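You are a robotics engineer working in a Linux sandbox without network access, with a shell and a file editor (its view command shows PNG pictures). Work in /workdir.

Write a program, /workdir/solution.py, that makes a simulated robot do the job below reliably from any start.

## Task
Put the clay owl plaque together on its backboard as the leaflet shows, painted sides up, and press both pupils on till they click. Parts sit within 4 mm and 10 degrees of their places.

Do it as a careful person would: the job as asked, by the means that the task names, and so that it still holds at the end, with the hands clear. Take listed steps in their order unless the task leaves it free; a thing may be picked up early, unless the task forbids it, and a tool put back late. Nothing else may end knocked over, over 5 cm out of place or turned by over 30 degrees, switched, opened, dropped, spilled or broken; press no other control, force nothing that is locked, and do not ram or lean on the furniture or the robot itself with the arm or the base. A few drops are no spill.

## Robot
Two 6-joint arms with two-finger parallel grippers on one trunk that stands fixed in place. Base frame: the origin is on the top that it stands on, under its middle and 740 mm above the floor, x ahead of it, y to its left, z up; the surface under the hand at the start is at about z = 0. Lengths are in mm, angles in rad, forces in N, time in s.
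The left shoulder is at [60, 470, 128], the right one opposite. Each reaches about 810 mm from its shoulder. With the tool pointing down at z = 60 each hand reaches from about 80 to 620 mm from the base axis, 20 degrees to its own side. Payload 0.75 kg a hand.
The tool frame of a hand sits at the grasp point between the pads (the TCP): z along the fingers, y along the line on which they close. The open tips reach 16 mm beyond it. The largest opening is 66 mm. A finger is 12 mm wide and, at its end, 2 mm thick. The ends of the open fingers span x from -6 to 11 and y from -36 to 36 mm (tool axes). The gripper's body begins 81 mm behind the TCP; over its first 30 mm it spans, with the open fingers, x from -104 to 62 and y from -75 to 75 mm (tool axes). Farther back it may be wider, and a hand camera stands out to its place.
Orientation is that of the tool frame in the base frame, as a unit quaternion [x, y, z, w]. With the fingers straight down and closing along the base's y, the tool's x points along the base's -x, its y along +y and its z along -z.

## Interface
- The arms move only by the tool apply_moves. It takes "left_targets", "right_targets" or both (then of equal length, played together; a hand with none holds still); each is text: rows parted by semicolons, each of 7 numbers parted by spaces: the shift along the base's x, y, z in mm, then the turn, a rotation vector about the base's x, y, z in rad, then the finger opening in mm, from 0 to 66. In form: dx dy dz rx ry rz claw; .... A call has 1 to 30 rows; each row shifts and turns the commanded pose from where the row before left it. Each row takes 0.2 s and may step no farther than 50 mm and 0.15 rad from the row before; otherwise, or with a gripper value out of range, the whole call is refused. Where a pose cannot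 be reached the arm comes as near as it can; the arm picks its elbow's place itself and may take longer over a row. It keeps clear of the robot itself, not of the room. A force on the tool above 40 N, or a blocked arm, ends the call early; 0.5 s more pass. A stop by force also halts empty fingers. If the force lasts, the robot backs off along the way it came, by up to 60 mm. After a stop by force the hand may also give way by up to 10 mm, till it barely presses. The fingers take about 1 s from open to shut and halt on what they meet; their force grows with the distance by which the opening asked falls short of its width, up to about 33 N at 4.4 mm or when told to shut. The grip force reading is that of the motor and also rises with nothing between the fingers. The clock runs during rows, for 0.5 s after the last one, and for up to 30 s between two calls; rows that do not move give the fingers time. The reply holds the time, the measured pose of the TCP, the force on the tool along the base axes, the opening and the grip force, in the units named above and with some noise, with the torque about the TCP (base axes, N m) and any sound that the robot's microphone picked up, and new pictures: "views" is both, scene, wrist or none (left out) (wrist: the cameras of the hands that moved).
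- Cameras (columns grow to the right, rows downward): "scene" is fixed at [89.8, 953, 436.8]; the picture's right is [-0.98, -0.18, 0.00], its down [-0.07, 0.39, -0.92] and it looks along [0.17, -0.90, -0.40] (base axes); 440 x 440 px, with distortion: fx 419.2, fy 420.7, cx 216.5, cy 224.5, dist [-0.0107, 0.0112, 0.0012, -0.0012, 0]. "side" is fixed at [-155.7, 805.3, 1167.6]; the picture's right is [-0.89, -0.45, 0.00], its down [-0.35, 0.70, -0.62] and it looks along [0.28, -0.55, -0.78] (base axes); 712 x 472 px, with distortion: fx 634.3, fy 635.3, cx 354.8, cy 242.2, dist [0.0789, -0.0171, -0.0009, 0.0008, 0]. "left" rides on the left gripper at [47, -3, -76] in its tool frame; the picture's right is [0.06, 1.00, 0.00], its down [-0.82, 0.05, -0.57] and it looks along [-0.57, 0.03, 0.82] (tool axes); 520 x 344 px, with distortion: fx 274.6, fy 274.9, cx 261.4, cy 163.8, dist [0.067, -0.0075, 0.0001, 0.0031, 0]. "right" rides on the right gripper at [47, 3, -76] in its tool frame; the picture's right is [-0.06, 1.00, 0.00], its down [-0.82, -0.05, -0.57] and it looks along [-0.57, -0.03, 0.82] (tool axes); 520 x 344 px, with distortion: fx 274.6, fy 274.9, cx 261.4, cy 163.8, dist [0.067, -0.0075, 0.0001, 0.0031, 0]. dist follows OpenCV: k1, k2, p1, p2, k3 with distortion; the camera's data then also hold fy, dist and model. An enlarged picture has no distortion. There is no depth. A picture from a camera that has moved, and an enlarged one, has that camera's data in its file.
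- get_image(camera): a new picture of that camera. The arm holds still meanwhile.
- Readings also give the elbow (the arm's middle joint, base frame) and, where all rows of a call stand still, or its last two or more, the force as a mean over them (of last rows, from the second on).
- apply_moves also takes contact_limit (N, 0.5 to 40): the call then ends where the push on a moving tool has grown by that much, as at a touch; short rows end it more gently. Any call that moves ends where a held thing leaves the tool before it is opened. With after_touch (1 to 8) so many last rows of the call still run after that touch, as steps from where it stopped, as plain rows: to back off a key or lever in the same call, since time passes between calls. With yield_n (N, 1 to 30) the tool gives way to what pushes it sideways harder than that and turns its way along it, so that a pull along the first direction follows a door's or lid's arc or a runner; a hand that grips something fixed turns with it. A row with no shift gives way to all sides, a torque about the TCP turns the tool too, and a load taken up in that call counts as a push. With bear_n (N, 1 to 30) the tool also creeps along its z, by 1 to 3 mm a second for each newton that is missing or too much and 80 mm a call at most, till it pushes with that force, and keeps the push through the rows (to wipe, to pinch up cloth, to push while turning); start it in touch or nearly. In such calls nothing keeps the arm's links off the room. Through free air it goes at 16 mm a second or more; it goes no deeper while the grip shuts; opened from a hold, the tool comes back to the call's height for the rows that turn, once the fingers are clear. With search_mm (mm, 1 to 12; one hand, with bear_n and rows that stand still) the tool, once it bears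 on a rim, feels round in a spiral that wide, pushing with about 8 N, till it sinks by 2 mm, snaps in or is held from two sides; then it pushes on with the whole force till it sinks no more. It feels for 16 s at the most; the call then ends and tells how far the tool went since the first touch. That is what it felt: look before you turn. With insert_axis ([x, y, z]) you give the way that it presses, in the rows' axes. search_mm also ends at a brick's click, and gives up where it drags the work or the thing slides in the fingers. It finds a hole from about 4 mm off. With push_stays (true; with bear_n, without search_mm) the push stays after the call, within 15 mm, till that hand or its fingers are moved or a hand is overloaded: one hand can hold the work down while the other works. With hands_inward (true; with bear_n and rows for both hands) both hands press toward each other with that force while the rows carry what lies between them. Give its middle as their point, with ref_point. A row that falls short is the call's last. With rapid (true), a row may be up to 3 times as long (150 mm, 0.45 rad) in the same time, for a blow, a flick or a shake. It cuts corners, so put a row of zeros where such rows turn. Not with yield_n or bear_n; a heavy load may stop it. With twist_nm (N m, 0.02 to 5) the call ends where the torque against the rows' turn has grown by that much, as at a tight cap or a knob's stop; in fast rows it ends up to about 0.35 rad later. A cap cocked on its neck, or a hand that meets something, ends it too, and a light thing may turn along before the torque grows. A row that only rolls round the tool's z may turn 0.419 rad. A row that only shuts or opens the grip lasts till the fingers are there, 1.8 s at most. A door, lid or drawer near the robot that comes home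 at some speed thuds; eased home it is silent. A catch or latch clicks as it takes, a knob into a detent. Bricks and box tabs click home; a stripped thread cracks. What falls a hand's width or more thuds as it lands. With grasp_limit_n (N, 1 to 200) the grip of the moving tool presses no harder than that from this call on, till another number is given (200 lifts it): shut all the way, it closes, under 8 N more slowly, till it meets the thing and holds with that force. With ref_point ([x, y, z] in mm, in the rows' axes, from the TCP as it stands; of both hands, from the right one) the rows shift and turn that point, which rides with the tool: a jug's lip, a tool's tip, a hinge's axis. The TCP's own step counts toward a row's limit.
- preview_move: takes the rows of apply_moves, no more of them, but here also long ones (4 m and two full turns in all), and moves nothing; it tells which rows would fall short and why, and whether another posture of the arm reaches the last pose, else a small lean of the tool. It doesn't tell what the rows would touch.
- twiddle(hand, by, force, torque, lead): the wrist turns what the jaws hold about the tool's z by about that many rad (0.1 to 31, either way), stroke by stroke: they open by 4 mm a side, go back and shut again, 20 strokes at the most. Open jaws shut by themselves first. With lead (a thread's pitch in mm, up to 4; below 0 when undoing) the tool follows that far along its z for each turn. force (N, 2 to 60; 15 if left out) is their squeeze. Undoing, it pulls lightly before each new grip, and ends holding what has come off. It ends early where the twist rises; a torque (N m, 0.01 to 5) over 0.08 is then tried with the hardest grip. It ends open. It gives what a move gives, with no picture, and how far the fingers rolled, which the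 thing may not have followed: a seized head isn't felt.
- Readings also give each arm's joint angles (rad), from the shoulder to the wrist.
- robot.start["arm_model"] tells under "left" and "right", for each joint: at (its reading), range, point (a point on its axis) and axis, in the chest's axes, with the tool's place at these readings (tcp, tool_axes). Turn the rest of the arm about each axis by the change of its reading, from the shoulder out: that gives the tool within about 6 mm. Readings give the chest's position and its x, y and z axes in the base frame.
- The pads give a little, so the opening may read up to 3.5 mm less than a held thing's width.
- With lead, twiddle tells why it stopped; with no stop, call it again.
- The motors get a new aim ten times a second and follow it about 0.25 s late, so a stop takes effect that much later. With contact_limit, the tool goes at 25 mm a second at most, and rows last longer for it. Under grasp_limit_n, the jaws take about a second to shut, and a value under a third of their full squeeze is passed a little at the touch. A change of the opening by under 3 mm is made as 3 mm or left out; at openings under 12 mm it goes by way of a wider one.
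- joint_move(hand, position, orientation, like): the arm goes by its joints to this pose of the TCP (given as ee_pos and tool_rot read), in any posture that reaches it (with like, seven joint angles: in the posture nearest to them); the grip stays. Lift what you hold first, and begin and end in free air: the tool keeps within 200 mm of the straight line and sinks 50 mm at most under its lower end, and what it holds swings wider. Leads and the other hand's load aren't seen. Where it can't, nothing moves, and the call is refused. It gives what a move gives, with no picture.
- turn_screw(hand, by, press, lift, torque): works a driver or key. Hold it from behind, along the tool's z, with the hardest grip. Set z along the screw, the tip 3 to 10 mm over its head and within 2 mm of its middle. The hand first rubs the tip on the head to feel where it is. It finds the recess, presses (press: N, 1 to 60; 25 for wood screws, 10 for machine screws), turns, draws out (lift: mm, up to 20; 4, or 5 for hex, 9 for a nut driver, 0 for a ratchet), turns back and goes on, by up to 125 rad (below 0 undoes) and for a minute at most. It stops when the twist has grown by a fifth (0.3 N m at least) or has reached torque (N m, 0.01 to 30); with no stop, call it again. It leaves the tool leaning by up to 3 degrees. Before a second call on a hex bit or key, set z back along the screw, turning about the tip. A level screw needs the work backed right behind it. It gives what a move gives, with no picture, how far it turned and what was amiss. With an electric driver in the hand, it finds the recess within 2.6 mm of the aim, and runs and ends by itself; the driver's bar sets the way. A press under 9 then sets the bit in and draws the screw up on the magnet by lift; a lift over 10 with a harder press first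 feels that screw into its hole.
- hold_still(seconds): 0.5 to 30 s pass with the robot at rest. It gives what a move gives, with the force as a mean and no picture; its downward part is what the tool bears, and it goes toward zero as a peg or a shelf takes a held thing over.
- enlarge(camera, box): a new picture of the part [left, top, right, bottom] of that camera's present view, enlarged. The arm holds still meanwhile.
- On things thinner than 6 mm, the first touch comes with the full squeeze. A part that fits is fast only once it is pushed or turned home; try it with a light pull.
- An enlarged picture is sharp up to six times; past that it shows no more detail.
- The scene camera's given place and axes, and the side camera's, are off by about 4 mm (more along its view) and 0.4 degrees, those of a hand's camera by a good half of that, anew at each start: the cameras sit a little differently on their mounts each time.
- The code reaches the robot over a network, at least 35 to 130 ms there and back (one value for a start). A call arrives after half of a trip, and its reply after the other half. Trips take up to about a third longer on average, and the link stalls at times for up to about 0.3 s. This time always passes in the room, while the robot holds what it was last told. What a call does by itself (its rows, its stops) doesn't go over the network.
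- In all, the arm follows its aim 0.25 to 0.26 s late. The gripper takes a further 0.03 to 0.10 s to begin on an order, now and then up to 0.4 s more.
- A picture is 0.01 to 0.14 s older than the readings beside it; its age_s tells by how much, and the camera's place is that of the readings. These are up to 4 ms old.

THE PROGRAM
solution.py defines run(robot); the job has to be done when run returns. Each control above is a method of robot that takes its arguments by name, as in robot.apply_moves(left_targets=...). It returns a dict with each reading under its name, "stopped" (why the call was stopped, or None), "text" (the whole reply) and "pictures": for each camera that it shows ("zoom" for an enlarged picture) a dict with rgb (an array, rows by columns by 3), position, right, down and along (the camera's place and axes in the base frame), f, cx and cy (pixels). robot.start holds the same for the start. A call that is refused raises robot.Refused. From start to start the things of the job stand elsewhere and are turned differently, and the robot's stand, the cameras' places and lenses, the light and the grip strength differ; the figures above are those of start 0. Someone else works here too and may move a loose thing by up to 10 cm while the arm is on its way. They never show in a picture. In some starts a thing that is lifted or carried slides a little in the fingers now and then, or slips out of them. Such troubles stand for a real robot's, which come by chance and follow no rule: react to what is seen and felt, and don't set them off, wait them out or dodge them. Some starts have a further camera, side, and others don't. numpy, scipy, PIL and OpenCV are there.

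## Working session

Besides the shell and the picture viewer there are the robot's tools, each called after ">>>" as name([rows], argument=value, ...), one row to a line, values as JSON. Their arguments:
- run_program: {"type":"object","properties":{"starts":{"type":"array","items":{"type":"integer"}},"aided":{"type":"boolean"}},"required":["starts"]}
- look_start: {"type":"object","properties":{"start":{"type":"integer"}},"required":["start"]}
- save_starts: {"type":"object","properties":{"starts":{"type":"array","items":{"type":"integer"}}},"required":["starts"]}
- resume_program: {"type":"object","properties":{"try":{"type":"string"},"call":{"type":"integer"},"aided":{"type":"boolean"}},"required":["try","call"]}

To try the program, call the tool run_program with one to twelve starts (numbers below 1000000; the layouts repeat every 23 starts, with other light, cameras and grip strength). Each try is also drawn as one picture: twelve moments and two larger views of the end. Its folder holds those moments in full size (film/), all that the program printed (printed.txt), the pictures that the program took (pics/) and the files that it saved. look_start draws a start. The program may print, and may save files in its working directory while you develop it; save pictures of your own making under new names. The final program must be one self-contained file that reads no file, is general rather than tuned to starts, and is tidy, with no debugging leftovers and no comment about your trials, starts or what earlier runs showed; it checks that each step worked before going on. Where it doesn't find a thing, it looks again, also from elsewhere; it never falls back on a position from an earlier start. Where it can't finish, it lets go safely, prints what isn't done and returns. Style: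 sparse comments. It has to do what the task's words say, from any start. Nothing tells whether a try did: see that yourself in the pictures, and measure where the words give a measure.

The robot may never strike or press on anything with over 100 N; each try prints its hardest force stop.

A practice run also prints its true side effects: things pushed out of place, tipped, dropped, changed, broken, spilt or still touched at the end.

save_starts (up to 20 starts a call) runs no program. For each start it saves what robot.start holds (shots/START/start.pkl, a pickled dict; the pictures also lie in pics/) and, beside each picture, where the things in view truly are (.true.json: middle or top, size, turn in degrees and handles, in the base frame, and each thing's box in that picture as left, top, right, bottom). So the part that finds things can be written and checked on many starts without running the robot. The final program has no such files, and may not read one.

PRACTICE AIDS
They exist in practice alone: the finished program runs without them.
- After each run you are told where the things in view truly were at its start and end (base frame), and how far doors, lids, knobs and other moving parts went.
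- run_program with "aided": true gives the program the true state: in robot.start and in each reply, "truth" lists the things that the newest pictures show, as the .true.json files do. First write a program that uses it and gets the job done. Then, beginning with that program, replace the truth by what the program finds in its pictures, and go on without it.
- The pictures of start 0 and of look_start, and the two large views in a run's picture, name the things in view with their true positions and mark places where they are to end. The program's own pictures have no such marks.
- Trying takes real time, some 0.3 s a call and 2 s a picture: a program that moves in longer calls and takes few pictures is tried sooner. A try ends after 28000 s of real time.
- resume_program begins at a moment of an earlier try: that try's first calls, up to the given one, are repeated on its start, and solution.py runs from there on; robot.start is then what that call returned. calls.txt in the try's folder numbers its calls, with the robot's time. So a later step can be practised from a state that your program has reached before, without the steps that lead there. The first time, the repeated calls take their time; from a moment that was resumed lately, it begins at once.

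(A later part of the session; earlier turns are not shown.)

```bash
cd /workdir && ls && wc -l src/*.py && cat build.py
```

```text
an1.py
an2.py
an3.py
an4.py
ba.pkl
ba.py
ba1.pkl
bm.py
build.py
ds.py
ed.py
fb.py
fl.py
hd.py
hs.py
lib.py
lk.py
mont.py
old
pc.py
pc2.py
pics
plot.py
rp.py
runs
shapes0.py
shots
sl.py
solution.py
src
st.py
start0
t1.py
t10.py
t11.py
t12.py
t13.py
t14.py
t15.py
t2.py
t3.py
t4.py
t5.py
t6.py
t7.py
t8.py
t9.py
tmp
tr.py
    88 src/a_geo.py
    51 src/b_model.py
   260 src/c_vision.py
    29 src/cam0.py
   187 src/d_shapes.py
    67 src/dev.py
   194 src/e_arm.py
   114 src/f_room.py
   243 src/g_find.py
   216 src/h_plan.py
   588 src/i_job.py
    27 src/k0.py
    37 src/kin.py
    19 src/pv.py
    20 src/t.py
    31 src/th.py
    10 src/x1.py
    20 src/x2.py
    17 src/x3.py
  2218 total
import sys,os,pickle,base64
parts=['a_geo','b_model','c_vision','d_shapes','e_arm','f_room','g_find','h_plan','i_job']
src=''.join(open(f'/workdir/src/{p}.py').read() for p in parts)
if __name__=='__main__':
    for extra in sys.argv[1:]:
        if ':' in extra:
            d,n=extra.split(':');src+='\nCK=%r\n'%base64.b85encode(pickle.load(open(f'runs/{d}/ck.pkl','rb'))[int(n)])
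        else: src+='\n'+open(f'/workdir/src/{extra}.py').read()
    open('/workdir/solution.py','w').write(src)
```

```bash
cd /workdir && cat src/i_job.py
```

```text
# ---------------------------------------------------------------- the job

class Setback(Exception):
    """A step didn't work and is to be tried afresh."""


def say(*words):
    pass


class Job:
    def __init__(self, robot):
        self.bench, self.room = Bench(robot), Room()
        self.planner, self.arms = Planner(self.bench, self.room), self.bench.arms
        self.seats = [seat for step in leaflet_steps() for seat in step]
        self.backboard, self.active, self.attempt, self.outlooks = backboard(), self.arms[0], None, []
        self.surveyed, self.board_lost, self.fallen = False, False, None
        for arm in self.arms:
            picture = Picture(robot.start["pictures"][arm.side])
            picture.lens = arm.lens
            self.bench.calibrate(arm, picture)

    # moving

    def travel(self, arm, goal):
        self.active, arm.parked = arm, False
        arm.sync()
        arm.glide(self.planner.route(arm, goal))

    def park(self, arms):
        for arm in arms:
            if not arm.parked:
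                self.travel(arm, aimed(290, 430 * arm.sign, 210, 0, -0.35))
                arm.parked = True

    def go(self, arm, goal):
        self.park(other for other in self.arms if other is not arm)
        self.travel(arm, goal)

    def approach(self, arm, target, points, tolerance):
        """Comes down to the target's level with some points of the tool over their places; returns their miss."""
        for _ in range(18):
            height = arm.tool[2, 3] - target[2, 3]
            miss = norm((apply(arm.tool, points) - apply(target, points))[:, :2], axis=1).max()
            if height < -1 or height < 1.5 and miss < tolerance:
                break
            step = 0 if miss > tolerance and height < 4.5 else np.clip(0.55 * height, 2.5, 12)
            arm.steer(raised(target, height - step))
        say("  approach", _, round(miss, 1), round(height, 1))
        return miss

    def sink(self, arm, target, limit):
        """Lowers the tool to the target; False if something bears it up before, with limit newtons."""
        level = arm.tool[2, 3]
        while arm.tool[2, 3] > target[2, 3] + 0.6:
            behind = arm.tool[2, 3] - level
            if behind > 6 + limit or behind > 2 and arm.push - arm.free_push > limit:
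                return False
            miss = between(arm.tool, target)[:3]
            step = np.r_[0.6 * (miss[:2] - np.clip(miss[:2], -0.3, 0.3)), np.clip(miss[2], -4, -1.5), 0, 0, 0]
            height = arm.tool[2, 3]
            arm.nudge(step)
            level = level + step[2] if arm.tool[2, 3] > height + 0.6 * step[2] else arm.tool[2, 3]
        return True

    def lift(self, arm, height):
        arm.glide(arm.leg(arm.tool, raised(arm.tool, height), 12))

    # looking

    def due(self):
        return collections.Counter(seat.kind for seat in self.seats if not seat.piece)

    def discard(self, piece):
        if piece in self.bench.loose:
            say("  lost sight of", piece.kind.name, piece.edges)
            self.bench.loose.remove(piece)
            self.room.forget(piece.place, 140)

    def look(self, arm, slack=0.0):
        picture = arm.picture()
        self.bench.drift(arm)
        missing = self.bench.update(arm, picture, slack)
        for piece in missing:
            self.discard(piece)
        say("  look", arm.side[0], [(b.kind.name[:9], int(b.edges), round(float(b.support), 2)) for b in
            self.bench.plaque + [arm.held] if b and (b.edges > 15 and b.support < 0.8 or b in missing)])
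        return picture

    def scan(self, arm, picture):
        """Notes the room and any pieces in a picture that aren't known for sure."""
        bench, due, hand = self.bench, self.due(), self.bench.hand(arm)
        known = bench.plaque + [p for p in bench.loose if p.merit > SURE and (p.edges < 25 or p.support > 0.8)]
        chart = Chart(picture, arm.table_tone, hand, known)
        fresh = []
        for piece in chart.pieces(picture, due, known + hand):
            rivals = [p for p in bench.loose if norm(p.place - piece.place) < 0.5 * max(p.kind.span, piece.kind.span)]
            if all(p.merit < piece.merit or p.support < piece.support - 0.08 for p in rivals):
                say("  found", piece.kind.name, piece.place.round(), round(piece.support, 2), round(piece.merit, 2))
                kept = next((p for p in rivals if p.kind is piece.kind), piece)
                vars(kept).update(vars(piece), tries=kept.tries)
                bench.loose = [p for p in bench.loose if p not in rivals] + [kept]
                fresh += [kept] if kept.merit > SURE else []
        for kind in due:
            ranked = sorted((p for p in bench.loose if p.kind is kind), key=lambda p: -p.merit - (p in fresh))
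            for piece in ranked[due[kind]:]:
                bench.loose.remove(piece)
                self.room.forget(piece.place, 40)
        self.room.note(Chart(picture, arm.table_tone, hand, bench.plaque + bench.loose), due)

    def find_board(self, arm, picture):
        """Looks for the board anywhere in a picture and takes the mounted pieces along to it."""
        bench, best = self.bench, None
        first, doubt, board = bench.board is None, bench.doubt, bench.board or Piece(self.backboard, np.eye(4), None)
        bench.board, places = board, {b: b.T for b in [board] + bench.mounted}
        for _, T in Chart(picture, arm.table_tone, bench.hand(arm), []).guesses(self.backboard, whole=False):
            for body in places:
                body.T = T @ inv(places[board]) @ places[body]
            bench.doubt = doubt.copy()
            bench.loosen_board(12, 6)
            result = bench.trial(arm, picture, bench.plaque + bench.hand(arm))
            proof = sum(result[0][b].edges * (result[0][b].support - 0.6) for b in places)
            if result[0][board].seen(0.75, 100) and (not best or proof > best[0]):
                best = proof, {b: b.T for b in places}, result
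        bench.doubt = doubt
        for body in places:
            body.T = (best[1] if best else places)[body]
        if best:
            bench.accept(arm, picture, *best[2])
        elif first:
            bench.board = None
        return bool(best)

    def meet_board(self, arm, views=3):
        """Looks at the board from several sides, which also shows how far the arm's readings are off."""
        bench, good = self.bench, 0
        for x, y, z, heading in ((260, 20, 205, 0), (370, 150, 190, -1.5), (300, 0, 170, 0.7), (320, 60, 230, 0),
                                 (220, 80, 230, -0.5), (400, 60, 200, -2.4), (230, -30, 200, 0.3)):
            arm.claw = WIDE
            self.go(arm, aimed(x, y * arm.sign, z, heading * arm.sign, -0.35))
            picture = arm.picture()
            bench.drift(arm)
            if not arm.calibrated:
                bench.calibrate(arm, picture)
            if not good:
                arm.table_tone = table_tone(picture)
            result = bench.board and bench.trial(arm, picture, bench.plaque + bench.hand(arm), 10)
            if result and result[0][bench.board].seen(0.8, 100):
                bench.accept(arm, picture, *result)
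            elif good or not self.find_board(arm, picture):
                say("  no board")
                continue
            good += 1
            say("  board", bench.board.T[:2, 3].round(), round(bench.board.support, 2),
                (arm.errors * np.r_[[1 / DEG] * 6, 1, 1, 1]).round(1))
            if good == views:
                self.scan(arm, picture)
                return
        if not good:
            raise Setback("the backboard is not to be seen")

    def map_outlooks(self, arm, picture):
        """Poses from which to search the table, and how well each shows each spot."""
        free = 1 - grown(picture.cover(self.bench.hand(arm)), 4).astype(np.uint8)
        free[[0, -1]] = free[:, [0, -1]] = 0
        quality = np.minimum(cv2.distanceTransform(free, cv2.DIST_L2, 3) / 45, 1)
        spots = np.dstack([Room.SPOTS[::2, ::2], np.full(Room.SPOTS[::2, ::2].shape[:2], 10)])
        for x, y, z, heading in itertools.product((190, 260, 330, 400), range(-30, 400, 80), (190, 250), HEADINGS[::3]):
            T = aimed(x, y * arm.sign, z, heading, -0.3)
            if arm.strain(T, -np.inf) == 0 and norm(T[:2, 3] - arm.shoulder[:2]) > 220:
                X = apply(inv(T @ arm.lens), spots)
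                shown = lookup(quality, picture.pixels(X)) * (X[..., 2] > 30) * (norm(X, axis=-1) < 1.8 * z + 100)
                self.outlooks.append((arm, T, shown.astype(np.float16)))

    def view(self, arm, T):
        arm.claw, self.attempt = WIDE, (arm, T)
        self.go(arm, T)
        self.attempt = None
        picture = self.look(arm, 16)
        self.scan(arm, picture)
        return picture

    def lacking(self, kinds):
        return self.due() & kinds - collections.Counter(p.kind for p in self.bench.loose)

    def search(self, kinds, views):
        """Looks round till enough pieces of these kinds are known."""
        for _ in range(views):
            if not self.lacking(kinds):
                return
            wanted = self.room.wanted()[::2, ::2]
            ranked = sorted(self.outlooks, key=lambda o: -np.sum(wanted * o[2]) * (1 + (o[0] is self.active)))
            arm, T, shown = next((o for o in ranked if self.planner.posture(o[0], o[1:2]) < 3), ranked[0])
            self.view(arm, T)
            self.room.looked += 0.15 * cv2.resize(shown.astype(np.float32), self.room.looked.shape[::-1])

    def hunt(self, seat, place):
        """Looks for a seat's piece that has fallen near a place."""
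        bench, kind = self.bench, seat.kind
        wanted = collections.Counter({kind: self.due()[kind]})
        for arm, T in self.planner.vantages(place):
            if self.lacking(wanted):
                say("  hunt", kind.name, place.round())
                picture = self.view(arm, T)
                self.planner.failed.append((arm, T))
            if self.lacking(wanted):
                known = bench.plaque + bench.loose
                stray = find_stray(picture, arm.table_tone, kind, bench.hand(arm), known, place, self.seat_pose(seat))
                bench.loose += [stray] if stray else []

    # handling

    def seat_pose(self, seat):
        if seat.host:
            return seat.host.piece.T @ inv(seat.host.T) @ seat.T
        return self.bench.board.T @ seat.T

    def take(self, piece, grasp, opening):
        arm, planned = grasp.arm, piece.T

        def place():
            unturned = rot(np.cross(planned[:3, 2], piece.T[:3, 2])) @ planned[:3, :3]
            return pose(piece.T[:3, 3], unturned) if piece.kind.round else piece.T

        arm.claw, self.attempt = opening if piece.merit > SURE else WIDE, (arm, planned @ grasp.hold)
        stray = piece.own is FREE
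        self.go(arm, raised(planned @ grasp.hold @ STANDOFF, 10 * stray))
        self.attempt = None
        self.scan(arm, self.look(arm, 36))
        if piece not in self.bench.loose or not piece.seen(0.65, 20):
            self.discard(piece)
            raise Setback("it isn't where it was")
        cost, opening = self.planner.taking(grasp, place(), self.planner.relief(piece.place, 1.5, piece))
        if cost == NEVER or norm(between(planned, place()) / spread(14, 14, 10, 10)) > 1:
            raise Setback("it lies otherwise than planned for")
        arm.claw, self.attempt = opening, (arm, place() @ grasp.hold)
        arm.glide(arm.leg(arm.tool, raised(place() @ grasp.hold, 24 + 12 * stray), 16))
        self.look(arm, 4)
        if piece not in self.bench.loose:
            raise Setback("it has moved")
        target = place() @ grasp.hold
        room = (opening - grasp.width) / 2
        if self.approach(arm, pose(12 * piece.T[:3, 2]) @ target, TIP[None], min(1.5, room - 2)) > min(3.5, room - 1):
            raise Setback("the hand won't settle over it")
        if not self.sink(arm, target, 5) and arm.tool[2, 3] > target[2, 3] + 3:
            raise Setback("the fingers have landed on something")
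        miss = between(arm.tool, target)
        arm.grip(0)
        say("  gripped", arm.opening, "of", grasp.width, "miss", miss[:3].round(1))
        if not -4.5 < arm.opening - grasp.width < 2.5:
            raise Setback("the fingers didn't close on it as they should")
        self.bench.loose.remove(piece)
        arm.held, piece.carried, piece.width, self.fallen = piece, True, grasp.width, None
        piece.T = inv(arm.tool) @ place()
        piece.T[1, 3] = inv(grasp.hold)[1, 3]
        self.lift(arm, 22)
        self.check_hold(arm)

    def check_hold(self, arm):
        """Finds how the piece sits in the fingers now, and returns the picture."""
        piece, before = arm.held, arm.held.T
        piece.own = spread(2, 2, 3, 3)
        picture = self.look(arm, 10)
        if arm.opening < piece.width - 8:
            raise Setback("it has slipped out")
        if not piece.seen(0.8, 12):
            tries = []
            backdrop = self.bench.hand(arm)[:2] + [Body(b.model, b.T, measured=False) for b in self.bench.plaque]
            slips = [pose((x, 0, z), rot_y(pitch * DEG)) for pitch in range(-45, 46, 15) for x in (-8, 0, 8) for z in (-3, 4)]
            for slip in slips + [flat(0, 0, twist * DEG) for twist in (-22, -11, 11, 22)]:
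                tries.append(Body(piece.model, PADS @ slip @ inv(PADS) @ before, spread(4, 4, 8, 4), carried=True))
                fit(picture, Body(None, arm.tool), backdrop + tries[-1:], np.eye(1), (8, 4, 2.5), 12)
            best = max(tries, key=lambda b: (b.support - 0.6) * b.edges ** 0.5)
            if best.seen(max(0.75, piece.support + 0.15), 12):
                piece.T, piece.support, piece.edges = best.T, best.support, best.edges
        say("  hold", (between(before, piece.T) * [1, 1, 1, 57, 57, 57]).round(1), piece.edges, round(piece.support, 2))
        return picture

    def check_board(self, arm):
        """Looks at the plaque, and at the piece held over it."""
        picture, plaque = self.check_hold(arm) if arm.held else self.look(arm, 10), self.bench.plaque
        if sum(b.edges * (b.support - 0.5) for b in plaque) < 8 and not self.find_board(arm, picture):
            self.board_lost = True
            raise Setback("the backboard isn't where it was")
        if arm.held and not arm.held.seen(0.6, 12):
            raise Setback("it sits askew in the fingers")

    def let_go(self, arm, T, own):
        """Opens the fingers; the piece is expected to come to rest at T."""
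        piece, arm.held = arm.held, None
        piece.carried, piece.T, piece.own = False, T, own
        self.bench.loose.append(piece)
        arm.grip(piece.width + SLACK)

    def set_down(self, arm, T):
        self.go(arm, raised(T, 30) @ inv(arm.held.T))
        self.check_hold(arm)
        if self.planner.posture(arm, [T @ inv(arm.held.T)]) == NEVER:
            raise Setback("it has turned in the fingers")
        self.approach(arm, raised(T, 5) @ inv(arm.held.T), TIP[None], 3)
        self.sink(arm, raised(T, 0.5) @ inv(arm.held.T), 4)
        T = arm.tool @ arm.held.T
        self.let_go(arm, flat(*T[:2, 3], yaw_of(T)), ON_TABLE)
        self.lift(arm, 35)

    def adopt(self, seat, piece):
        """Counts a piece as mounted if it was just seen to lie on this seat, or heard to click onto it."""
        T = self.seat_pose(seat)
        miss = between(flat(*T[:2, 3], yaw_of(piece.T if piece.kind.round else T), T[2, 3]), piece.T)
        say("  seated", (miss * [1, 1, 1, 57, 57, 57]).round(1), piece.edges, round(piece.support, 2))
        seen = piece in self.bench.loose and piece.seen(0.55, 15) and all(abs(miss) < spread(2.8, 3 + seat.snaps, 7, 9))
        if seen or self.clicked(seat):
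            piece.T = flat(*piece.T[:2, 3], yaw_of(piece.T), T[2, 3] + seat.snaps * miss[2]) if seen else T
            piece.own = spread(0.6, 1, 0.05, 1) if seat.snaps else ON_PEGS
            self.bench.loose = [p for p in self.bench.loose if p is not piece]
            self.bench.mounted.append(piece)
            seat.piece, self.fallen = piece, None
        return bool(seat.piece)

    def confirm(self, seat, piece):
        """Looks from other sides whether a piece lies on its seat."""
        self.fallen = self.seat_pose(seat)[:2, 3]
        for arm, vantage in self.planner.vantages(self.fallen)[:2]:
            self.discard(piece)
            arm.claw = WIDE
            self.go(arm, vantage)
            self.check_board(arm)
            piece.T, piece.own = self.seat_pose(seat), NEAR_SEAT
            self.bench.loose.append(piece)
            self.look(arm, 6)
            if self.adopt(seat, piece):
                return
        self.discard(piece)
        raise Setback("it doesn't sit on its pegs")

    def insert(self, arm, seat, place):
        """Threads the held piece onto its pegs and lowers it as far as the fingers can go along."""
        piece = arm.held

        def tool_for(z):
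            tool = raised(place(), z - place()[2, 3]) @ inv(piece.T)
            if arm.strain(tool, self.room.wall) > 0.03:
                raise Setback("held like this, it can't be set on")
            return tool

        for _ in range(3):
            self.go(arm, self.planner.highest(arm, tool_for(HOVER), *self.planner.headroom(arm, [tool_for(HOVER)])))
            self.check_board(arm)
            if norm(between(arm.tool, tool_for(HOVER)) / spread(15, 200, 10, 10)) < 1:
                break
        for offset in (0, 0, 1.2, -1.2):
            if (arm.tool @ piece.T)[2, 3] > seat.tips + 25:
                arm.steer(tool_for(seat.tips + 20))
            arm.steer(tool_for(seat.tips + 9))
            self.check_board(arm)
            aside = pose(offset * rot_z(heading_of(arm.tool))[:, 0])
            if self.approach(arm, aside @ tool_for(seat.tips + 0.5), apply(piece.T, piece.kind.sockets), 0.8) < 1.8:
                T = place()
                drop = self.planner.drop(inv(piece.T), piece.width, T, self.planner.relief(T[:3, 3], 0.8))
                level = min(T[2, 3] + drop, seat.tips - 4)
                free = self.sink(arm, aside @ tool_for(level + 0.3), 9)
                say("  sunk", free, "drop", round(drop, 1), (between(T, arm.tool @ piece.T) * [1, 1, 1, 57, 57, 57]).round(1), arm.push)
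                self.check_hold(arm)
                if self.clicked(seat) or (arm.tool @ piece.T)[2, 3] < max(level + 1.5, seat.tips - 5):
                    return
            self.lift(arm, seat.tips + 14 - (arm.tool @ piece.T)[2, 3])
        raise Setback("it won't go on its pegs")

    def mount(self, arm, seat):
        piece = arm.held
        piece.tries += 1
        relief = self.planner.relief(self.seat_pose(seat)[:3, 3], 0.8)
        cost, T = self.planner.seating(arm, piece.kind, inv(piece.T), piece.width, self.seat_pose(seat), relief)
        if cost == NEVER:
            raise Setback("held like this, it can't be set on")
        turn, self.attempt = inv(self.seat_pose(seat)) @ T, (arm, T @ inv(piece.T))
        self.insert(arm, seat, lambda: self.seat_pose(seat) @ turn)
        self.fallen, self.attempt = T[:2, 3], None
        self.let_go(arm, self.seat_pose(seat) @ turn, NEAR_SEAT)
        self.lift(arm, HOVER + 12 - T[2, 3])
        arm.grip(WIDE)
        self.look(arm, 6)
        if not self.adopt(seat, piece):
            self.confirm(seat, piece)

    def clicks(self):
        return sum(arm.clicks for arm in self.arms)

    def clicked(self, seat):
        return seat.snaps and self.clicks() > seat.clicks_before

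    def done(self, seat):
        return bool(seat.piece) and (not seat.snaps or self.clicked(seat))

    def press(self, seat):
        """Pushes on a pupil, with the fingertips a little apart, till it clicks."""
        pupil = seat.piece
        arm, tool = self.planner.pressing(pupil)
        before, arm.claw, self.attempt = pupil.T[:3, 3], WIDE, (arm, tool)
        self.go(arm, tool @ STANDOFF)
        self.check_board(arm)
        if pupil.edges >= 15 and pupil.support < 0.45:
            self.bench.mounted.remove(pupil)
            seat.piece, self.attempt = None, None
            return self.confirm(seat, pupil)
        arm.grip(7)
        arm.glide(arm.leg(arm.tool, raised(pose(pupil.T[:3, 3] - before) @ tool, 16), 16))
        self.check_board(arm)
        tool = pose(pupil.T[:3, 3] - before) @ tool
        if self.approach(arm, raised(tool, 5), TIP[None], 0.8) > 1.8:
            raise Setback("the hand won't settle over it")
        self.sink(arm, raised(tool, -2), 4)
        seat.presses += 1
        for _ in range(24):
            miss = between(tool, arm.tool)
            say("  dome", miss[:3].round(1), arm.reply[arm.side + "_mean force"], arm.opening)
            if self.done(seat) or norm(miss[:2]) > 4.5 or miss[2] < -5:
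                break
            # A slow push may meet the force stop too early, as that counts the joints' friction too.
            if seat.presses > 1 and miss[2] < 2 and arm.push > 12:
                arm.bear(min(10 + 4 * seat.presses, 26))
                break
            arm.bear(2)
        self.lift(arm, 30)
        if not self.done(seat):
            raise Setback("it hasn't clicked")

    def drag(self, piece):
        """Slides a piece that the fingers can't get round to where they can."""
        cost, way = self.planner.shift(piece)
        options = [o for o in self.planner.touches(piece, piece.T) if o[0] + cost < NEVER
                   and self.planner.posture(o[1], [pose(way) @ o[2]]) < NEVER]
        if not options:
            return False
        _, arm, tool = options[0]
        say("drag", piece.kind.name, cost, way, options[0][0], lean_of(tool @ DOWN))
        before, arm.claw, self.attempt = piece.place, WIDE, (arm, tool)
        self.go(arm, raised(tool @ STANDOFF, 10))
        self.look(arm, 36)
        if piece not in self.bench.loose or norm(piece.place - before) > 12:
            raise Setback("it isn't where it was")
        tool = flat(*piece.place - before) @ tool
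        arm.grip(0)
        arm.glide(arm.leg(arm.tool, raised(tool, 16), 16))
        self.approach(arm, raised(tool, 3), TIP[None], 3)
        arm.wipe(way, 3)
        self.lift(arm, 50)
        arm.grip(WIDE)
        self.bench.loose.remove(piece)
        self.scan(arm, self.look(arm, 16))
        self.fallen = before + way[:2]
        self.room.forget(before, 90)
        return True

    def fetch(self, seat):
        """Takes up a piece for this seat, or else moves one to where it can be taken as needed."""
        if self.fallen is not None:
            self.hunt(seat, self.fallen)
        self.search(collections.Counter([seat.kind]), 8)
        T, pieces = self.seat_pose(seat), [p for p in self.bench.loose if p.kind is seat.kind]
        if not pieces:
            self.fallen = self.bench.board.place if self.fallen is None else self.fallen
            raise Setback("it can't be found")
        strays = [p for p in pieces if p.own is FREE]
        if any(self.adopt(seat, p) for p in strays):
            return
        plans = [self.planner.choose(p, T) for p in strays or pieces]
        cost, piece, grasp, opening, spot = min(plans, key=lambda p: p.cost + norm(p.piece.place - T[:2, 3]) / 200)
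        if cost > 24 and self.drag(piece):
            return
        if cost == NEVER:
            self.discard(piece)
            raise Setback("it can't be reached")
        say(seat.kind.name, round(cost, 1), grasp.arm.side, "tilt", round(grasp.tilt / DEG), "open", opening,
            "relay" if spot is not None else "")
        self.take(piece, grasp, opening)
        if spot is not None:
            self.set_down(grasp.arm, spot)

    def put_aside(self, arm):
        """Sets the held piece on a free part of the table, leaning if the arm can't turn it level."""
        piece, here, options = arm.held, arm.tool[:2, 3], []
        hold = inv(piece.T)
        upright = unit(np.cross(UP, hold[:3, 2])) * lean_of(hold @ DOWN)
        for S, share in itertools.product(self.planner.clearings(piece), (0, 0.5, 1)):
            T = S @ pose(R=rot(share * upright))
            T = raised(T, -apply(T, piece.model.corners)[:, 2].min())
            cost = self.planner.setting(arm, hold, 0, T, None) + 2 * lean_of(T @ hold @ DOWN) ** 2
            options.append((cost + 12 * lean_of(T) + norm(T[:2, 3] - here) / 100, T))
        cost, T = min(options, key=lambda o: o[0], default=(NEVER, None))
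        if cost == NEVER:
            raise Setback("there is no place to set it down")
        self.set_down(arm, T)

    def recover(self):
        """Gets the hand clear after a setback; a piece that has failed twice to go on is put aside."""
        arm = self.active
        self.bench.loose = [p for p in self.bench.loose if p.own is not NEAR_SEAT]
        arm.send([arm.aim])
        if arm.held and arm.opening < arm.held.width - 8:
            self.fallen = (arm.tool @ arm.held.T @ pose(arm.held.model.middle))[:2, 3]
            self.room.forget(self.fallen, 140)
            say("  dropped", arm.held.kind.name, arm.tool[:3, 3].round())
            arm.held = None
        if not arm.held:
            arm.grip(max(arm.opening + 6, arm.claw))
        self.lift(arm, np.clip(100 - arm.tool[2, 3], 0, 45))
        if self.board_lost:
            self.meet_board(next(a for a in (arm, *self.arms) if not a.held), 2)
            self.board_lost = False
        if arm.held and arm.held.tries % 2 == 0:
            self.put_aside(arm)

    def insist(self, what, step, done, tries):
        """Repeats a step till something is done."""
        trouble, reason = False, "it took too many attempts"
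        for _ in range(tries):
            try:
                if trouble:
                    self.recover()
                    trouble = False
                if not done():
                    step()
                if done():
                    return
            except (Setback, Halted, self.active.robot.Refused) as error:
                say("  SETBACK", error)
                self.planner.failed += [self.attempt] if self.attempt else []
                trouble, reason, self.attempt = True, error, None
        raise Setback(f"{what}: {reason}")

    def survey(self):
        for arm in self.arms:
            if not any(o[0] is arm for o in self.outlooks):
                self.meet_board(arm)
                self.map_outlooks(arm, arm.picture())
        self.view(self.arms[1], aimed(330, -320, 230, -PI / 2, -0.3))
        self.search(self.due(), 30)
        self.surveyed = True

    def advance(self, seat):
        holder = next((arm for arm in self.arms if arm.held), None)
        if seat.piece:
            self.press(seat)
        elif holder:
            self.mount(holder, seat)
        else:
            self.fetch(seat)

    def fill(self, seat):
        seat.clicks_before = self.clicks()
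        self.insist(seat.kind.name, lambda: self.advance(seat), lambda: self.done(seat), 20)

    def assemble(self):
        self.insist("the first look round", self.survey, lambda: self.surveyed, 6)
        for seat in self.seats:
            self.fill(seat)

    def clear(self):
        for arm in self.arms:
            if arm.held:
                self.put_aside(arm)
        self.park(self.arms)

    def withdraw(self):
        """Lets go of what is held and takes the hands away."""
        try:
            self.insist("clearing the hands", self.clear, lambda: all(a.parked and not a.held for a in self.arms), 5)
        finally:
            for arm in self.arms:
                if arm.held:
                    self.sink(arm, raised(arm.tool, -apply(arm.tool @ arm.held.T, arm.held.kind.sole)[:, 2].min()), 4)
                    arm.grip(arm.opening + 2 * SLACK)
                    self.lift(arm, 60)


def run(robot):
    job = Job(robot)
    for stage in (job.assemble, job.withdraw):
        try:
            stage()
        except Exception as error:
            print("Stopped at", error)
            say(traceback.format_exc())
    left = [seat.kind.name for seat in job.seats if not job.done(seat)]
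    print("Not done: " + ", ".join(left) if left else "The owl is put together and both pupils have clicked.")
```

```bash
cd /workdir && cat src/a_geo.py src/b_model.py src/c_vision.py
```

```text
import collections
import copy
import functools
import itertools

import cv2
import numpy as np
from scipy.ndimage import gaussian_filter1d
from scipy.spatial import ConvexHull
from scipy.spatial.transform import Rotation

PI = np.pi
DEG = PI / 180
UP = np.array([0.0, 0.0, 1.0])
norm = np.linalg.norm


# ---------------------------------------------------------------- poses

def rot(vector):
    return cv2.Rodrigues(np.asarray(vector, float))[0]


def rotvec(R):
    return Rotation.from_matrix(R[:3, :3]).as_rotvec()


def rot_z(a):
    c, s = np.cos(a), np.sin(a)
    return np.array([[c, -s, 0], [s, c, 0], [0, 0, 1.0]])


def rot_y(a):
    c, s = np.cos(a), np.sin(a)
    return np.array([[c, 0, s], [0, 1.0, 0], [-s, 0, c]])


def pose(p=(0, 0, 0), R=np.eye(3)):
    T = np.eye(4)
    T[:3, :3], T[:3, 3] = R, p
    return T


def flat(x, y, yaw=0.0, z=0.0):
    return pose((x, y, z), rot_z(yaw))


def inv(T):
    return pose(-T[:3, :3].T @ T[:3, 3], T[:3, :3].T)


def apply(T, points):
    return np.asarray(points, float) @ T[:3, :3].T + T[:3, 3]


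def nudged(T, step):
    """T shifted by step[:3] and turned about its own origin by step[3:], in the outer axes."""
    return pose(T[:3, 3] + step[:3], rot(step[3:]) @ T[:3, :3])


def between(A, B):
    return np.r_[B[:3, 3] - A[:3, 3], rotvec(B[:3, :3] @ A[:3, :3].T)]


def raised(T, dz):
    return pose(dz * UP) @ T


def yaw_of(T):
    return np.arctan2(T[1, 0] - T[0, 1], T[0, 0] + T[1, 1])


def lean_of(T):
    return np.arccos(np.clip(T[2, 2], -1, 1))


def wrap(a):
    return (a + PI) % (2 * PI) - PI


def unit(v):
    return v / np.maximum(norm(v, axis=-1, keepdims=True), 1e-9)


def spread(shift, height, lean, yaw):
    """Standard deviations of a pose, from mm and degrees."""
    return np.array([shift, shift, height, lean * DEG, lean * DEG, yaw * DEG])


# ---------------------------------------------------------------- models

class Model:
    """A rigid thing made of convex parts: (corners, colour, brightness of the side faces)."""

    def __init__(self, parts, step=1.0, cut=-np.inf):
        self.parts, samples, first = [], [], 0
        for corners, colour, shade in parts:
            hull = ConvexHull(corners)
            middle = (corners.min(0) + corners.max(0)) / 2
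            planes = np.unique(hull.equations.round(6), axis=0)
            self.parts.append((planes, middle, norm(corners - middle, axis=1).max(), np.array(colour, float), shade))
            normals = hull.equations[:, :3]
            for f, k in zip(*np.nonzero(hull.neighbors > np.arange(len(normals))[:, None])):
                g = hull.neighbors[f, k]
                a, b = np.delete(hull.simplices[f], k)
                if normals[f] @ normals[g] < 0.99999 and corners[[a, b], 2].max() > cut:
                    n = max(1, round(norm(corners[a] - corners[b]) / step))
                    samples += [(first + a, first + b, (i + 0.5) / n, *normals[f], *normals[g]) for i in range(n)]
            first += len(corners)
        samples = np.array(samples)
        self.corners = np.vstack([p[0] for p in parts])
        self.ends, self.along = samples[:, :2].astype(int), samples[:, 2:3]
        a, b = self.corners[self.ends.T]
        self.points, self.tangents = a + self.along * (b - a), unit(b - a)
        self.faces = samples[:, 3:6], samples[:, 6:9]
        self.sharp = np.sum(self.faces[0] * self.faces[1], 1) < 0.5
        self.middle = (self.corners.min(0) + self.corners.max(0)) / 2
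        self.radius = norm(self.corners - self.middle, axis=1).max()
        self.convex = [p[0] for p in parts]


def rim(x, y, r, z, n=None):
    n = n or (1 if r == 0 else 8 if r < 1.2 else 16 if r < 4.3 else 32)
    a = np.arange(n) * 2 * PI / n
    return np.c_[x + r * np.cos(a), y + r * np.sin(a), np.full(n, float(z))]


def slab(circles, colour, top=10.0, bottom=0.0, shade=0.5, n=None):
    """The upright prism round some circles (x, y, radius)."""
    return np.vstack([rim(*c, z, n) for c in circles for z in (bottom, top)]), colour, shade


def both_sides(circles):
    return [(s * x, y, r) for x, y, r in circles for s in ((1, -1) if x else (1,))]


def mirrored(parts):
    return [(corners * (-1, 1, 1), colour, shade) for corners, colour, shade in parts]


# ---------------------------------------------------------------- seeing

def tone(rgb):
    """Colour as brightness (at half weight) and two hues; a camera's gain and cast only shift these."""
    r, g, b = np.moveaxis(np.log(np.asarray(rgb, np.float32) + 8), -1, 0)
    return np.stack([(r + 2 * g + b) / 8, r - g, 0.7 * (b - g)], -1)


def lookup(image, uv):
    uv = np.asarray(uv, np.float32)
    grid = uv.reshape(len(uv), -1, 2)
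    values = cv2.remap(image, grid[..., 0], grid[..., 1], cv2.INTER_LINEAR, borderMode=cv2.BORDER_REPLICATE)
    return values.reshape(uv.shape[:-1] + image.shape[2:])


class Picture:
    """T is the camera's pose in the room, lens its pose on the tool."""

    def __init__(self, data):
        self.rgb = np.asarray(data["rgb"], np.float32)
        self.size = np.array(self.rgb.shape[1::-1])
        self.f = np.array([data["f"], data.get("fy", data["f"])], float)
        self.centre = np.array([data["cx"], data["cy"]], float)
        self.dist = np.array(data.get("dist", [0] * 5), float)
        u, _, v = np.linalg.svd(np.array([data["right"], data["down"], data["along"]], float).T)
        self.T, self.lens = pose(data["position"], u @ v), np.eye(4)
        self.tones = tone(cv2.GaussianBlur(self.rgb, (0, 0), 0.7))

    def pixels(self, local):
        xy = np.clip(local[..., :2] / np.maximum(local[..., 2:], 1e-3), -1.6, 1.6)
        x, y = xy[..., 0], xy[..., 1]
        r2 = x * x + y * y
        k1, k2, p1, p2, _ = self.dist
        g = 1 + r2 * (k1 + r2 * k2)
        bent = np.stack([x * g + 2 * p1 * x * y + p2 * (r2 + 2 * x * x),
                         y * g + p1 * (r2 + 2 * y * y) + 2 * p2 * x * y], -1)
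        return bent * self.f + self.centre

    def rays(self, uv):
        d = np.concatenate([(uv - self.centre) / self.f, np.ones(uv.shape[:-1] + (1,))], -1)
        for _ in range(4):
            d[..., :2] -= 0.92 * (self.pixels(d) - uv) / self.f
        return unit(d)

    def holds(self, uv, margin=0):
        return np.all((uv >= margin) & (uv <= self.size - 1 - margin), -1)

    def cover(self, bodies):
        """The pixels that these bodies take up."""
        mask = np.zeros(self.size[::-1], np.uint8)
        for body in bodies:
            for corners in body.model.convex:
                X = apply(body.local(self), corners)
                if X[:, 2].min() > 1:
                    uv = X[:, :2] / X[:, 2:] * self.f + self.centre if body.carried else self.pixels(X)
                    cv2.fillConvexPoly(mask, cv2.convexHull(uv.round().astype(np.int32)), 1)
        return mask


class Body:
    """A model at a pose, in the tool's frame if carried.

    A fit moves it by its own spread and, through its basis, with the unknowns that all bodies share.
    """

    def __init__(self, model, T, own=None, basis=None, carried=False, measured=True):
        self.model, self.T, self.own, self.basis = model, T, own, basis
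        self.carried, self.measured = carried, measured
        self.edges, self.support = 0, 0.0

    def local(self, picture):
        return inv(picture.lens if self.carried else picture.T) @ self.T

    def seen(self, support=0.6, edges=25):
        return self.support >= support and self.edges >= edges


def cast(bodies, picture, rays):
    """Distance, body index (-1 for the table) and colour of what the camera's rays meet first."""
    down = rays @ picture.T[2, :3]
    depth = np.where(down < -1e-3, -picture.T[2, 3] / np.minimum(down, -1e-3), 1e6) + 20
    owner = np.full(len(rays), -1)
    colour = np.tile(np.array(TABLE, float), (len(rays), 1))

    def near(directions, middle, radius):
        distance = norm(middle)
        if distance <= radius:
            return np.arange(len(directions))
        return np.nonzero(directions @ middle > np.sqrt(distance ** 2 - radius ** 2))[0]

    for index, body in enumerate(bodies):
        L = body.local(picture)
        some = near(rays, apply(L, body.model.middle), body.model.radius)
        if not len(some):
            continue
        origin, directions, up = inv(L)[:3, 3], rays[some] @ L[:3, :3], (picture.T @ L)[2, :3]
        for planes, middle, radius, paint, shade in body.model.parts:
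            few = near(directions, middle - origin, radius)
            if not len(few):
                continue
            slope = directions[few] @ planes[:, :3].T + 1e-12
            t = -(planes[:, :3] @ origin + planes[:, 3]) / slope
            entering = np.where(slope < 0, t, -1e9)
            enter, leave = entering.max(1), np.where(slope > 0, t, 1e9).min(1)
            hit = (enter < leave) & (enter > 0) & (enter < depth[some[few]] - 1e-3)
            ids = some[few[hit]]
            depth[ids], owner[ids] = enter[hit], index
            normals = planes[entering[hit].argmax(1), :3]
            lit = np.clip((normals @ up - np.maximum(normals[:, 2], 0) * (normals[:, 2] < 0.7)) / 0.45, 0, 1)
            colour[ids] = np.outer(shade + (1 - shade) * lit, paint)
    return depth, owner, colour


class Edges:
    """The bodies' edges that a picture should show, and where it does show them."""

    def __init__(self, picture, bodies):
        self.picture, self.bodies = picture, bodies
        rows = [np.zeros((0, 7))]
        for index, body in enumerate(bodies):
            if body.measured:
                m, L = body.model, body.local(picture)
                sight = inv(L)[:3, 3] - m.points
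                front = [np.sum(sight * n, 1) > 0 for n in m.faces]
                ids = np.nonzero((front[0] != front[1]) | (front[0] & m.sharp))[0]
                X = apply(L, m.points[ids])
                uv = picture.pixels(X)
                tangent = picture.pixels(X + 0.1 * m.tangents[ids] @ L[:3, :3].T) - uv
                good = np.nonzero(picture.holds(uv, 5) & (X[:, 2] > 20) & (norm(tangent, axis=1) > 0.02))[0]
                cell = max(2.5, norm(tangent[good], axis=1).sum() / 60)
                good = good[np.unique((uv[good] // cell) @ (1, 4096), return_index=True)[1]]
                rows.append(np.c_[np.full(len(good), index), ids[good], uv[good],
                                  unit(tangent[good]) @ [[0, 1], [-1, 0]], norm(X[good], axis=1)])
        rows = np.vstack(rows)
        offsets = np.array([-2.6, -0.6, 0, 0.6, 2.6, 0, 0]) + np.outer(7 * picture.f[0] / rows[:, 6], [0] * 5 + [-1, 1])
        rays = picture.rays(rows[:, None, 2:4] + offsets[..., None] * rows[:, None, 4:6])
        depth, owner, colour = cast(bodies, picture, rays.reshape(-1, 3))
        depth, owner, colour = depth.reshape(-1, 7), owner.reshape(-1, 7), colour.reshape(-1, 7, 3)
        level = np.c_[depth, rows[:, 6]] * (rays @ picture.T[2, :3])[:, [0, 1, 2, 3, 4, 5, 6, 2]]
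        fixed = np.array([not b.carried for b in bodies] + [False])
        for near, far in (([0, 1], 5), ([3, 4], 6)):
            crevice = fixed[owner[:, far]] & (level[:, near].mean(1) < level[:, [far, 7]].min(1) - 3)
            colour[np.ix_(crevice, near)] *= 0.35
        owner, shades = owner[:, :5], tone(colour)
        contrast = shades[:, 3] - shades[:, 1]
        blind = np.array([b.carried and not b.measured for b in bodies] + [False])
        keep = ((depth[:, 2] > rows[:, 6] - 0.4) & (norm(contrast, axis=1) > 0.09) & ~blind[owner].any(1)
                & (norm(shades[:, [0, 4]] - shades[:, [1, 3]], axis=2).max(1) < 0.04)
                & (owner[:, [1, 3]] == rows[:, :1]).any(1))
        rows = rows[keep]
        self.body, self.sample = rows[:, :2].astype(int).T
        self.uv, self.normal, self.contrast = rows[:, 2:4], rows[:, 4:6], contrast[keep]
        self.points = np.array([bodies[b].model.points[s] for b, s in zip(self.body, self.sample)]).reshape(-1, 3)
        self.target, self.found = self.uv.copy(), np.zeros(len(rows), bool)
        self.shadowed = ~fixed[self.body]  # in the hand's shadow either side may be the brighter
        unlit = np.array([b.carried or lean_of(b.T) > 0.2 for b in bodies])[self.body]
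        self.strong = norm(self.contrast * (1 - np.outer(unlit, (0.5, 0, 0))), axis=1) > 0.2

    def response(self, ids, uv):
        across = 1.6 * self.normal[ids, None]
        step = lookup(self.picture.tones, uv + across) - lookup(self.picture.tones, uv - across)
        contrast = self.contrast[ids, None]
        along = np.sum(step * contrast, -1) / np.sum(contrast ** 2, -1)
        size = norm(step, axis=-1)
        along *= np.clip(along * norm(contrast, axis=-1) / (size + 0.01), 0, 1) ** 2
        either_way = 0.5 * np.tanh(size / np.maximum(0.15, 0.55 * norm(contrast, axis=-1)))
        return np.maximum(along, self.shadowed[ids, None] * either_way)

    def best_shift(self, ids, reach):
        """The shift in the picture that lays these edges best on the picture's."""
        if len(ids) < 10:
            return np.zeros(2)
        ids = ids[::len(ids) // 300 + 1]
        steps = np.arange(-reach, reach + 0.1, 2.0)
        shifts = np.stack(np.meshgrid(steps, steps), -1).reshape(-1, 2)
        score = np.clip(self.response(ids, self.uv[ids, None] + shifts), 0, 0.7).mean(0)
        score = cv2.GaussianBlur(score.reshape(len(steps), -1), (0, 0), 0.8).ravel()
        return shifts[np.argmax(score * (1 - 0.1 * np.sum(shifts ** 2, 1) / reach ** 2))]

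    def search(self, reach, shift):
        if not len(self.uv):
            return
        ids = np.arange(len(self.uv))
        steps = np.arange(-reach - 0.5, reach + 0.6, 0.5)
        start, normal = (self.uv + shift)[:, None], self.normal[:, None]
        sideways = [k * normal @ [[0, 1], [-1, 0]] for k in (-1, 0, 1)]
        r = gaussian_filter1d(sum(self.response(ids, start + steps[:, None] * normal + s) for s in sideways) / 3, 1, 1)
        peak = (r[:, 1:-1] >= r[:, :-2]) & (r[:, 1:-1] > r[:, 2:]) & (r[:, 1:-1] > 0.22)
        score = peak * np.minimum(r[:, 1:-1], 0.8) * np.exp(-0.7 * (steps[1:-1] / reach) ** 2)
        start = start + steps[1 + score.argmax(1), None, None] * normal
        fine = np.arange(-3.5, 3.6, 0.5)
        line = sum(lookup(self.picture.rgb, start + fine[:, None] * normal + s) for s in sideways)
        weights = (line[:, 11] - line[:, 3]) / (line[:, 11] + line[:, 3] + 60)
        slope = gaussian_filter1d(np.sum(line * weights[:, None], -1), 1.4, 1, order=1, mode="nearest")
        k = 4 + slope[:, 4:11].argmax(1)
        a, b, c = (slope[ids, k + j] for j in (-1, 0, 1))
        offset = fine[k] + 0.25 * (a - c) / np.minimum(a - 2 * b + c, -1e-6)
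        offset += 0.37 * np.clip(self.contrast[:, 0], -0.5, 0.5)  # the brighter side bleeds over
        self.found = (score.max(1) > 0) & (b >= a) & (b >= c)
        self.target = start[:, 0] + np.clip(offset, -2, 2)[:, None] * self.normal

    def misfit(self):
        """Distances in pixels from the found edges, their gradients and the points, in the camera's frame."""
        frames = np.array([b.local(self.picture) for b in self.bodies])[self.body]
        X = np.einsum("nij,nj->ni", frames[:, :3, :3], self.points) + frames[:, :3, 3]
        gradient = self.normal * self.picture.f / X[:, 2:]
        gradient = np.c_[gradient, -np.sum(gradient * X[:, :2], 1) / X[:, 2]]
        return np.sum((self.picture.pixels(X) - self.target) * self.normal, 1), gradient, X


def fit(picture, eye, bodies, doubt, reaches=(6, 3, 2.5), sweep=0):
    """Moves the eye (the tool that bears the camera) and the bodies till their edges lie on the picture's.

    doubt is the covariance of the shared unknowns; their correction and new covariance are returned.
    """
    n, private = len(doubt), [b for b in bodies if b.own is not None]
    prior = np.diag(np.concatenate([np.ones(n)] + [b.own ** -2.0 for b in private]))
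    prior[:n, :n] = np.linalg.inv(doubt)
    first, moves = {}, {}
    for b in [eye] + bodies:
        first[b], moves[b] = b.T, np.zeros((6, len(prior)))
        if b.basis is not None:
            moves[b][:, :n] = b.basis
    for i, b in enumerate(private):
        moves[b][:, n + 6 * i:n + 6 * i + 6] = np.eye(6)
    x = np.zeros(len(prior))
    picture.T = eye.T @ picture.lens
    for reach in reaches:
        edges = Edges(picture, bodies)
        shift = np.zeros((len(edges.uv), 2))
        if sweep:
            group = np.array([i if b.basis is None else -1 for i, b in enumerate(bodies)])[edges.body]
            for g in np.unique(group):
                shift[group == g] = edges.best_shift(np.nonzero(group == g)[0], sweep)
        edges.search(reach, shift)
        for width in ([sweep] if sweep else []) + [reach / k for k in (1, 2, 3, 4, 5)]:
            r, gradient, X = edges.misfit()
            J = np.zeros((len(r), len(x)))
            for index in np.unique(edges.body):
                body, ids = bodies[index], edges.body == index
                camera = picture.lens if body.carried else picture.T
                g, P = gradient[ids] @ camera[:3, :3].T, apply(camera, X[ids])
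                for b, sign in ((body, 1),) if body.carried else ((body, 1), (eye, -1)):
                    J[ids] += sign * np.c_[g, np.cross(P - b.T[:3, 3], g)] @ moves[b]
            crowd = 1 + np.bincount(edges.body)[edges.body] / 100
            weight = edges.found / (1 + (r / width) ** 2) ** 2 / max(0.6, width) ** 2 / crowd
            H = prior + J.T @ (J * weight[:, None])
            x -= np.linalg.solve(H, prior @ x + J.T @ (weight * r))
            for b in first:
                b.T = nudged(first[b], moves[b] @ x)
            picture.T = eye.T @ picture.lens
        sweep = 0
    r, _, X = edges.misfit()
    for index, b in enumerate(bodies):
        close = edges.found & (abs(r) < np.maximum(1.0, (b.basis is not None) * 0.65 * picture.f[0] / X[:, 2]))
        clear = (edges.body == index) & (close | edges.strong)
        b.edges = clear.sum()
        b.support = close[clear].sum() / max(b.edges, 1)
    return x[:n], np.linalg.inv(H)[:n, :n]
```

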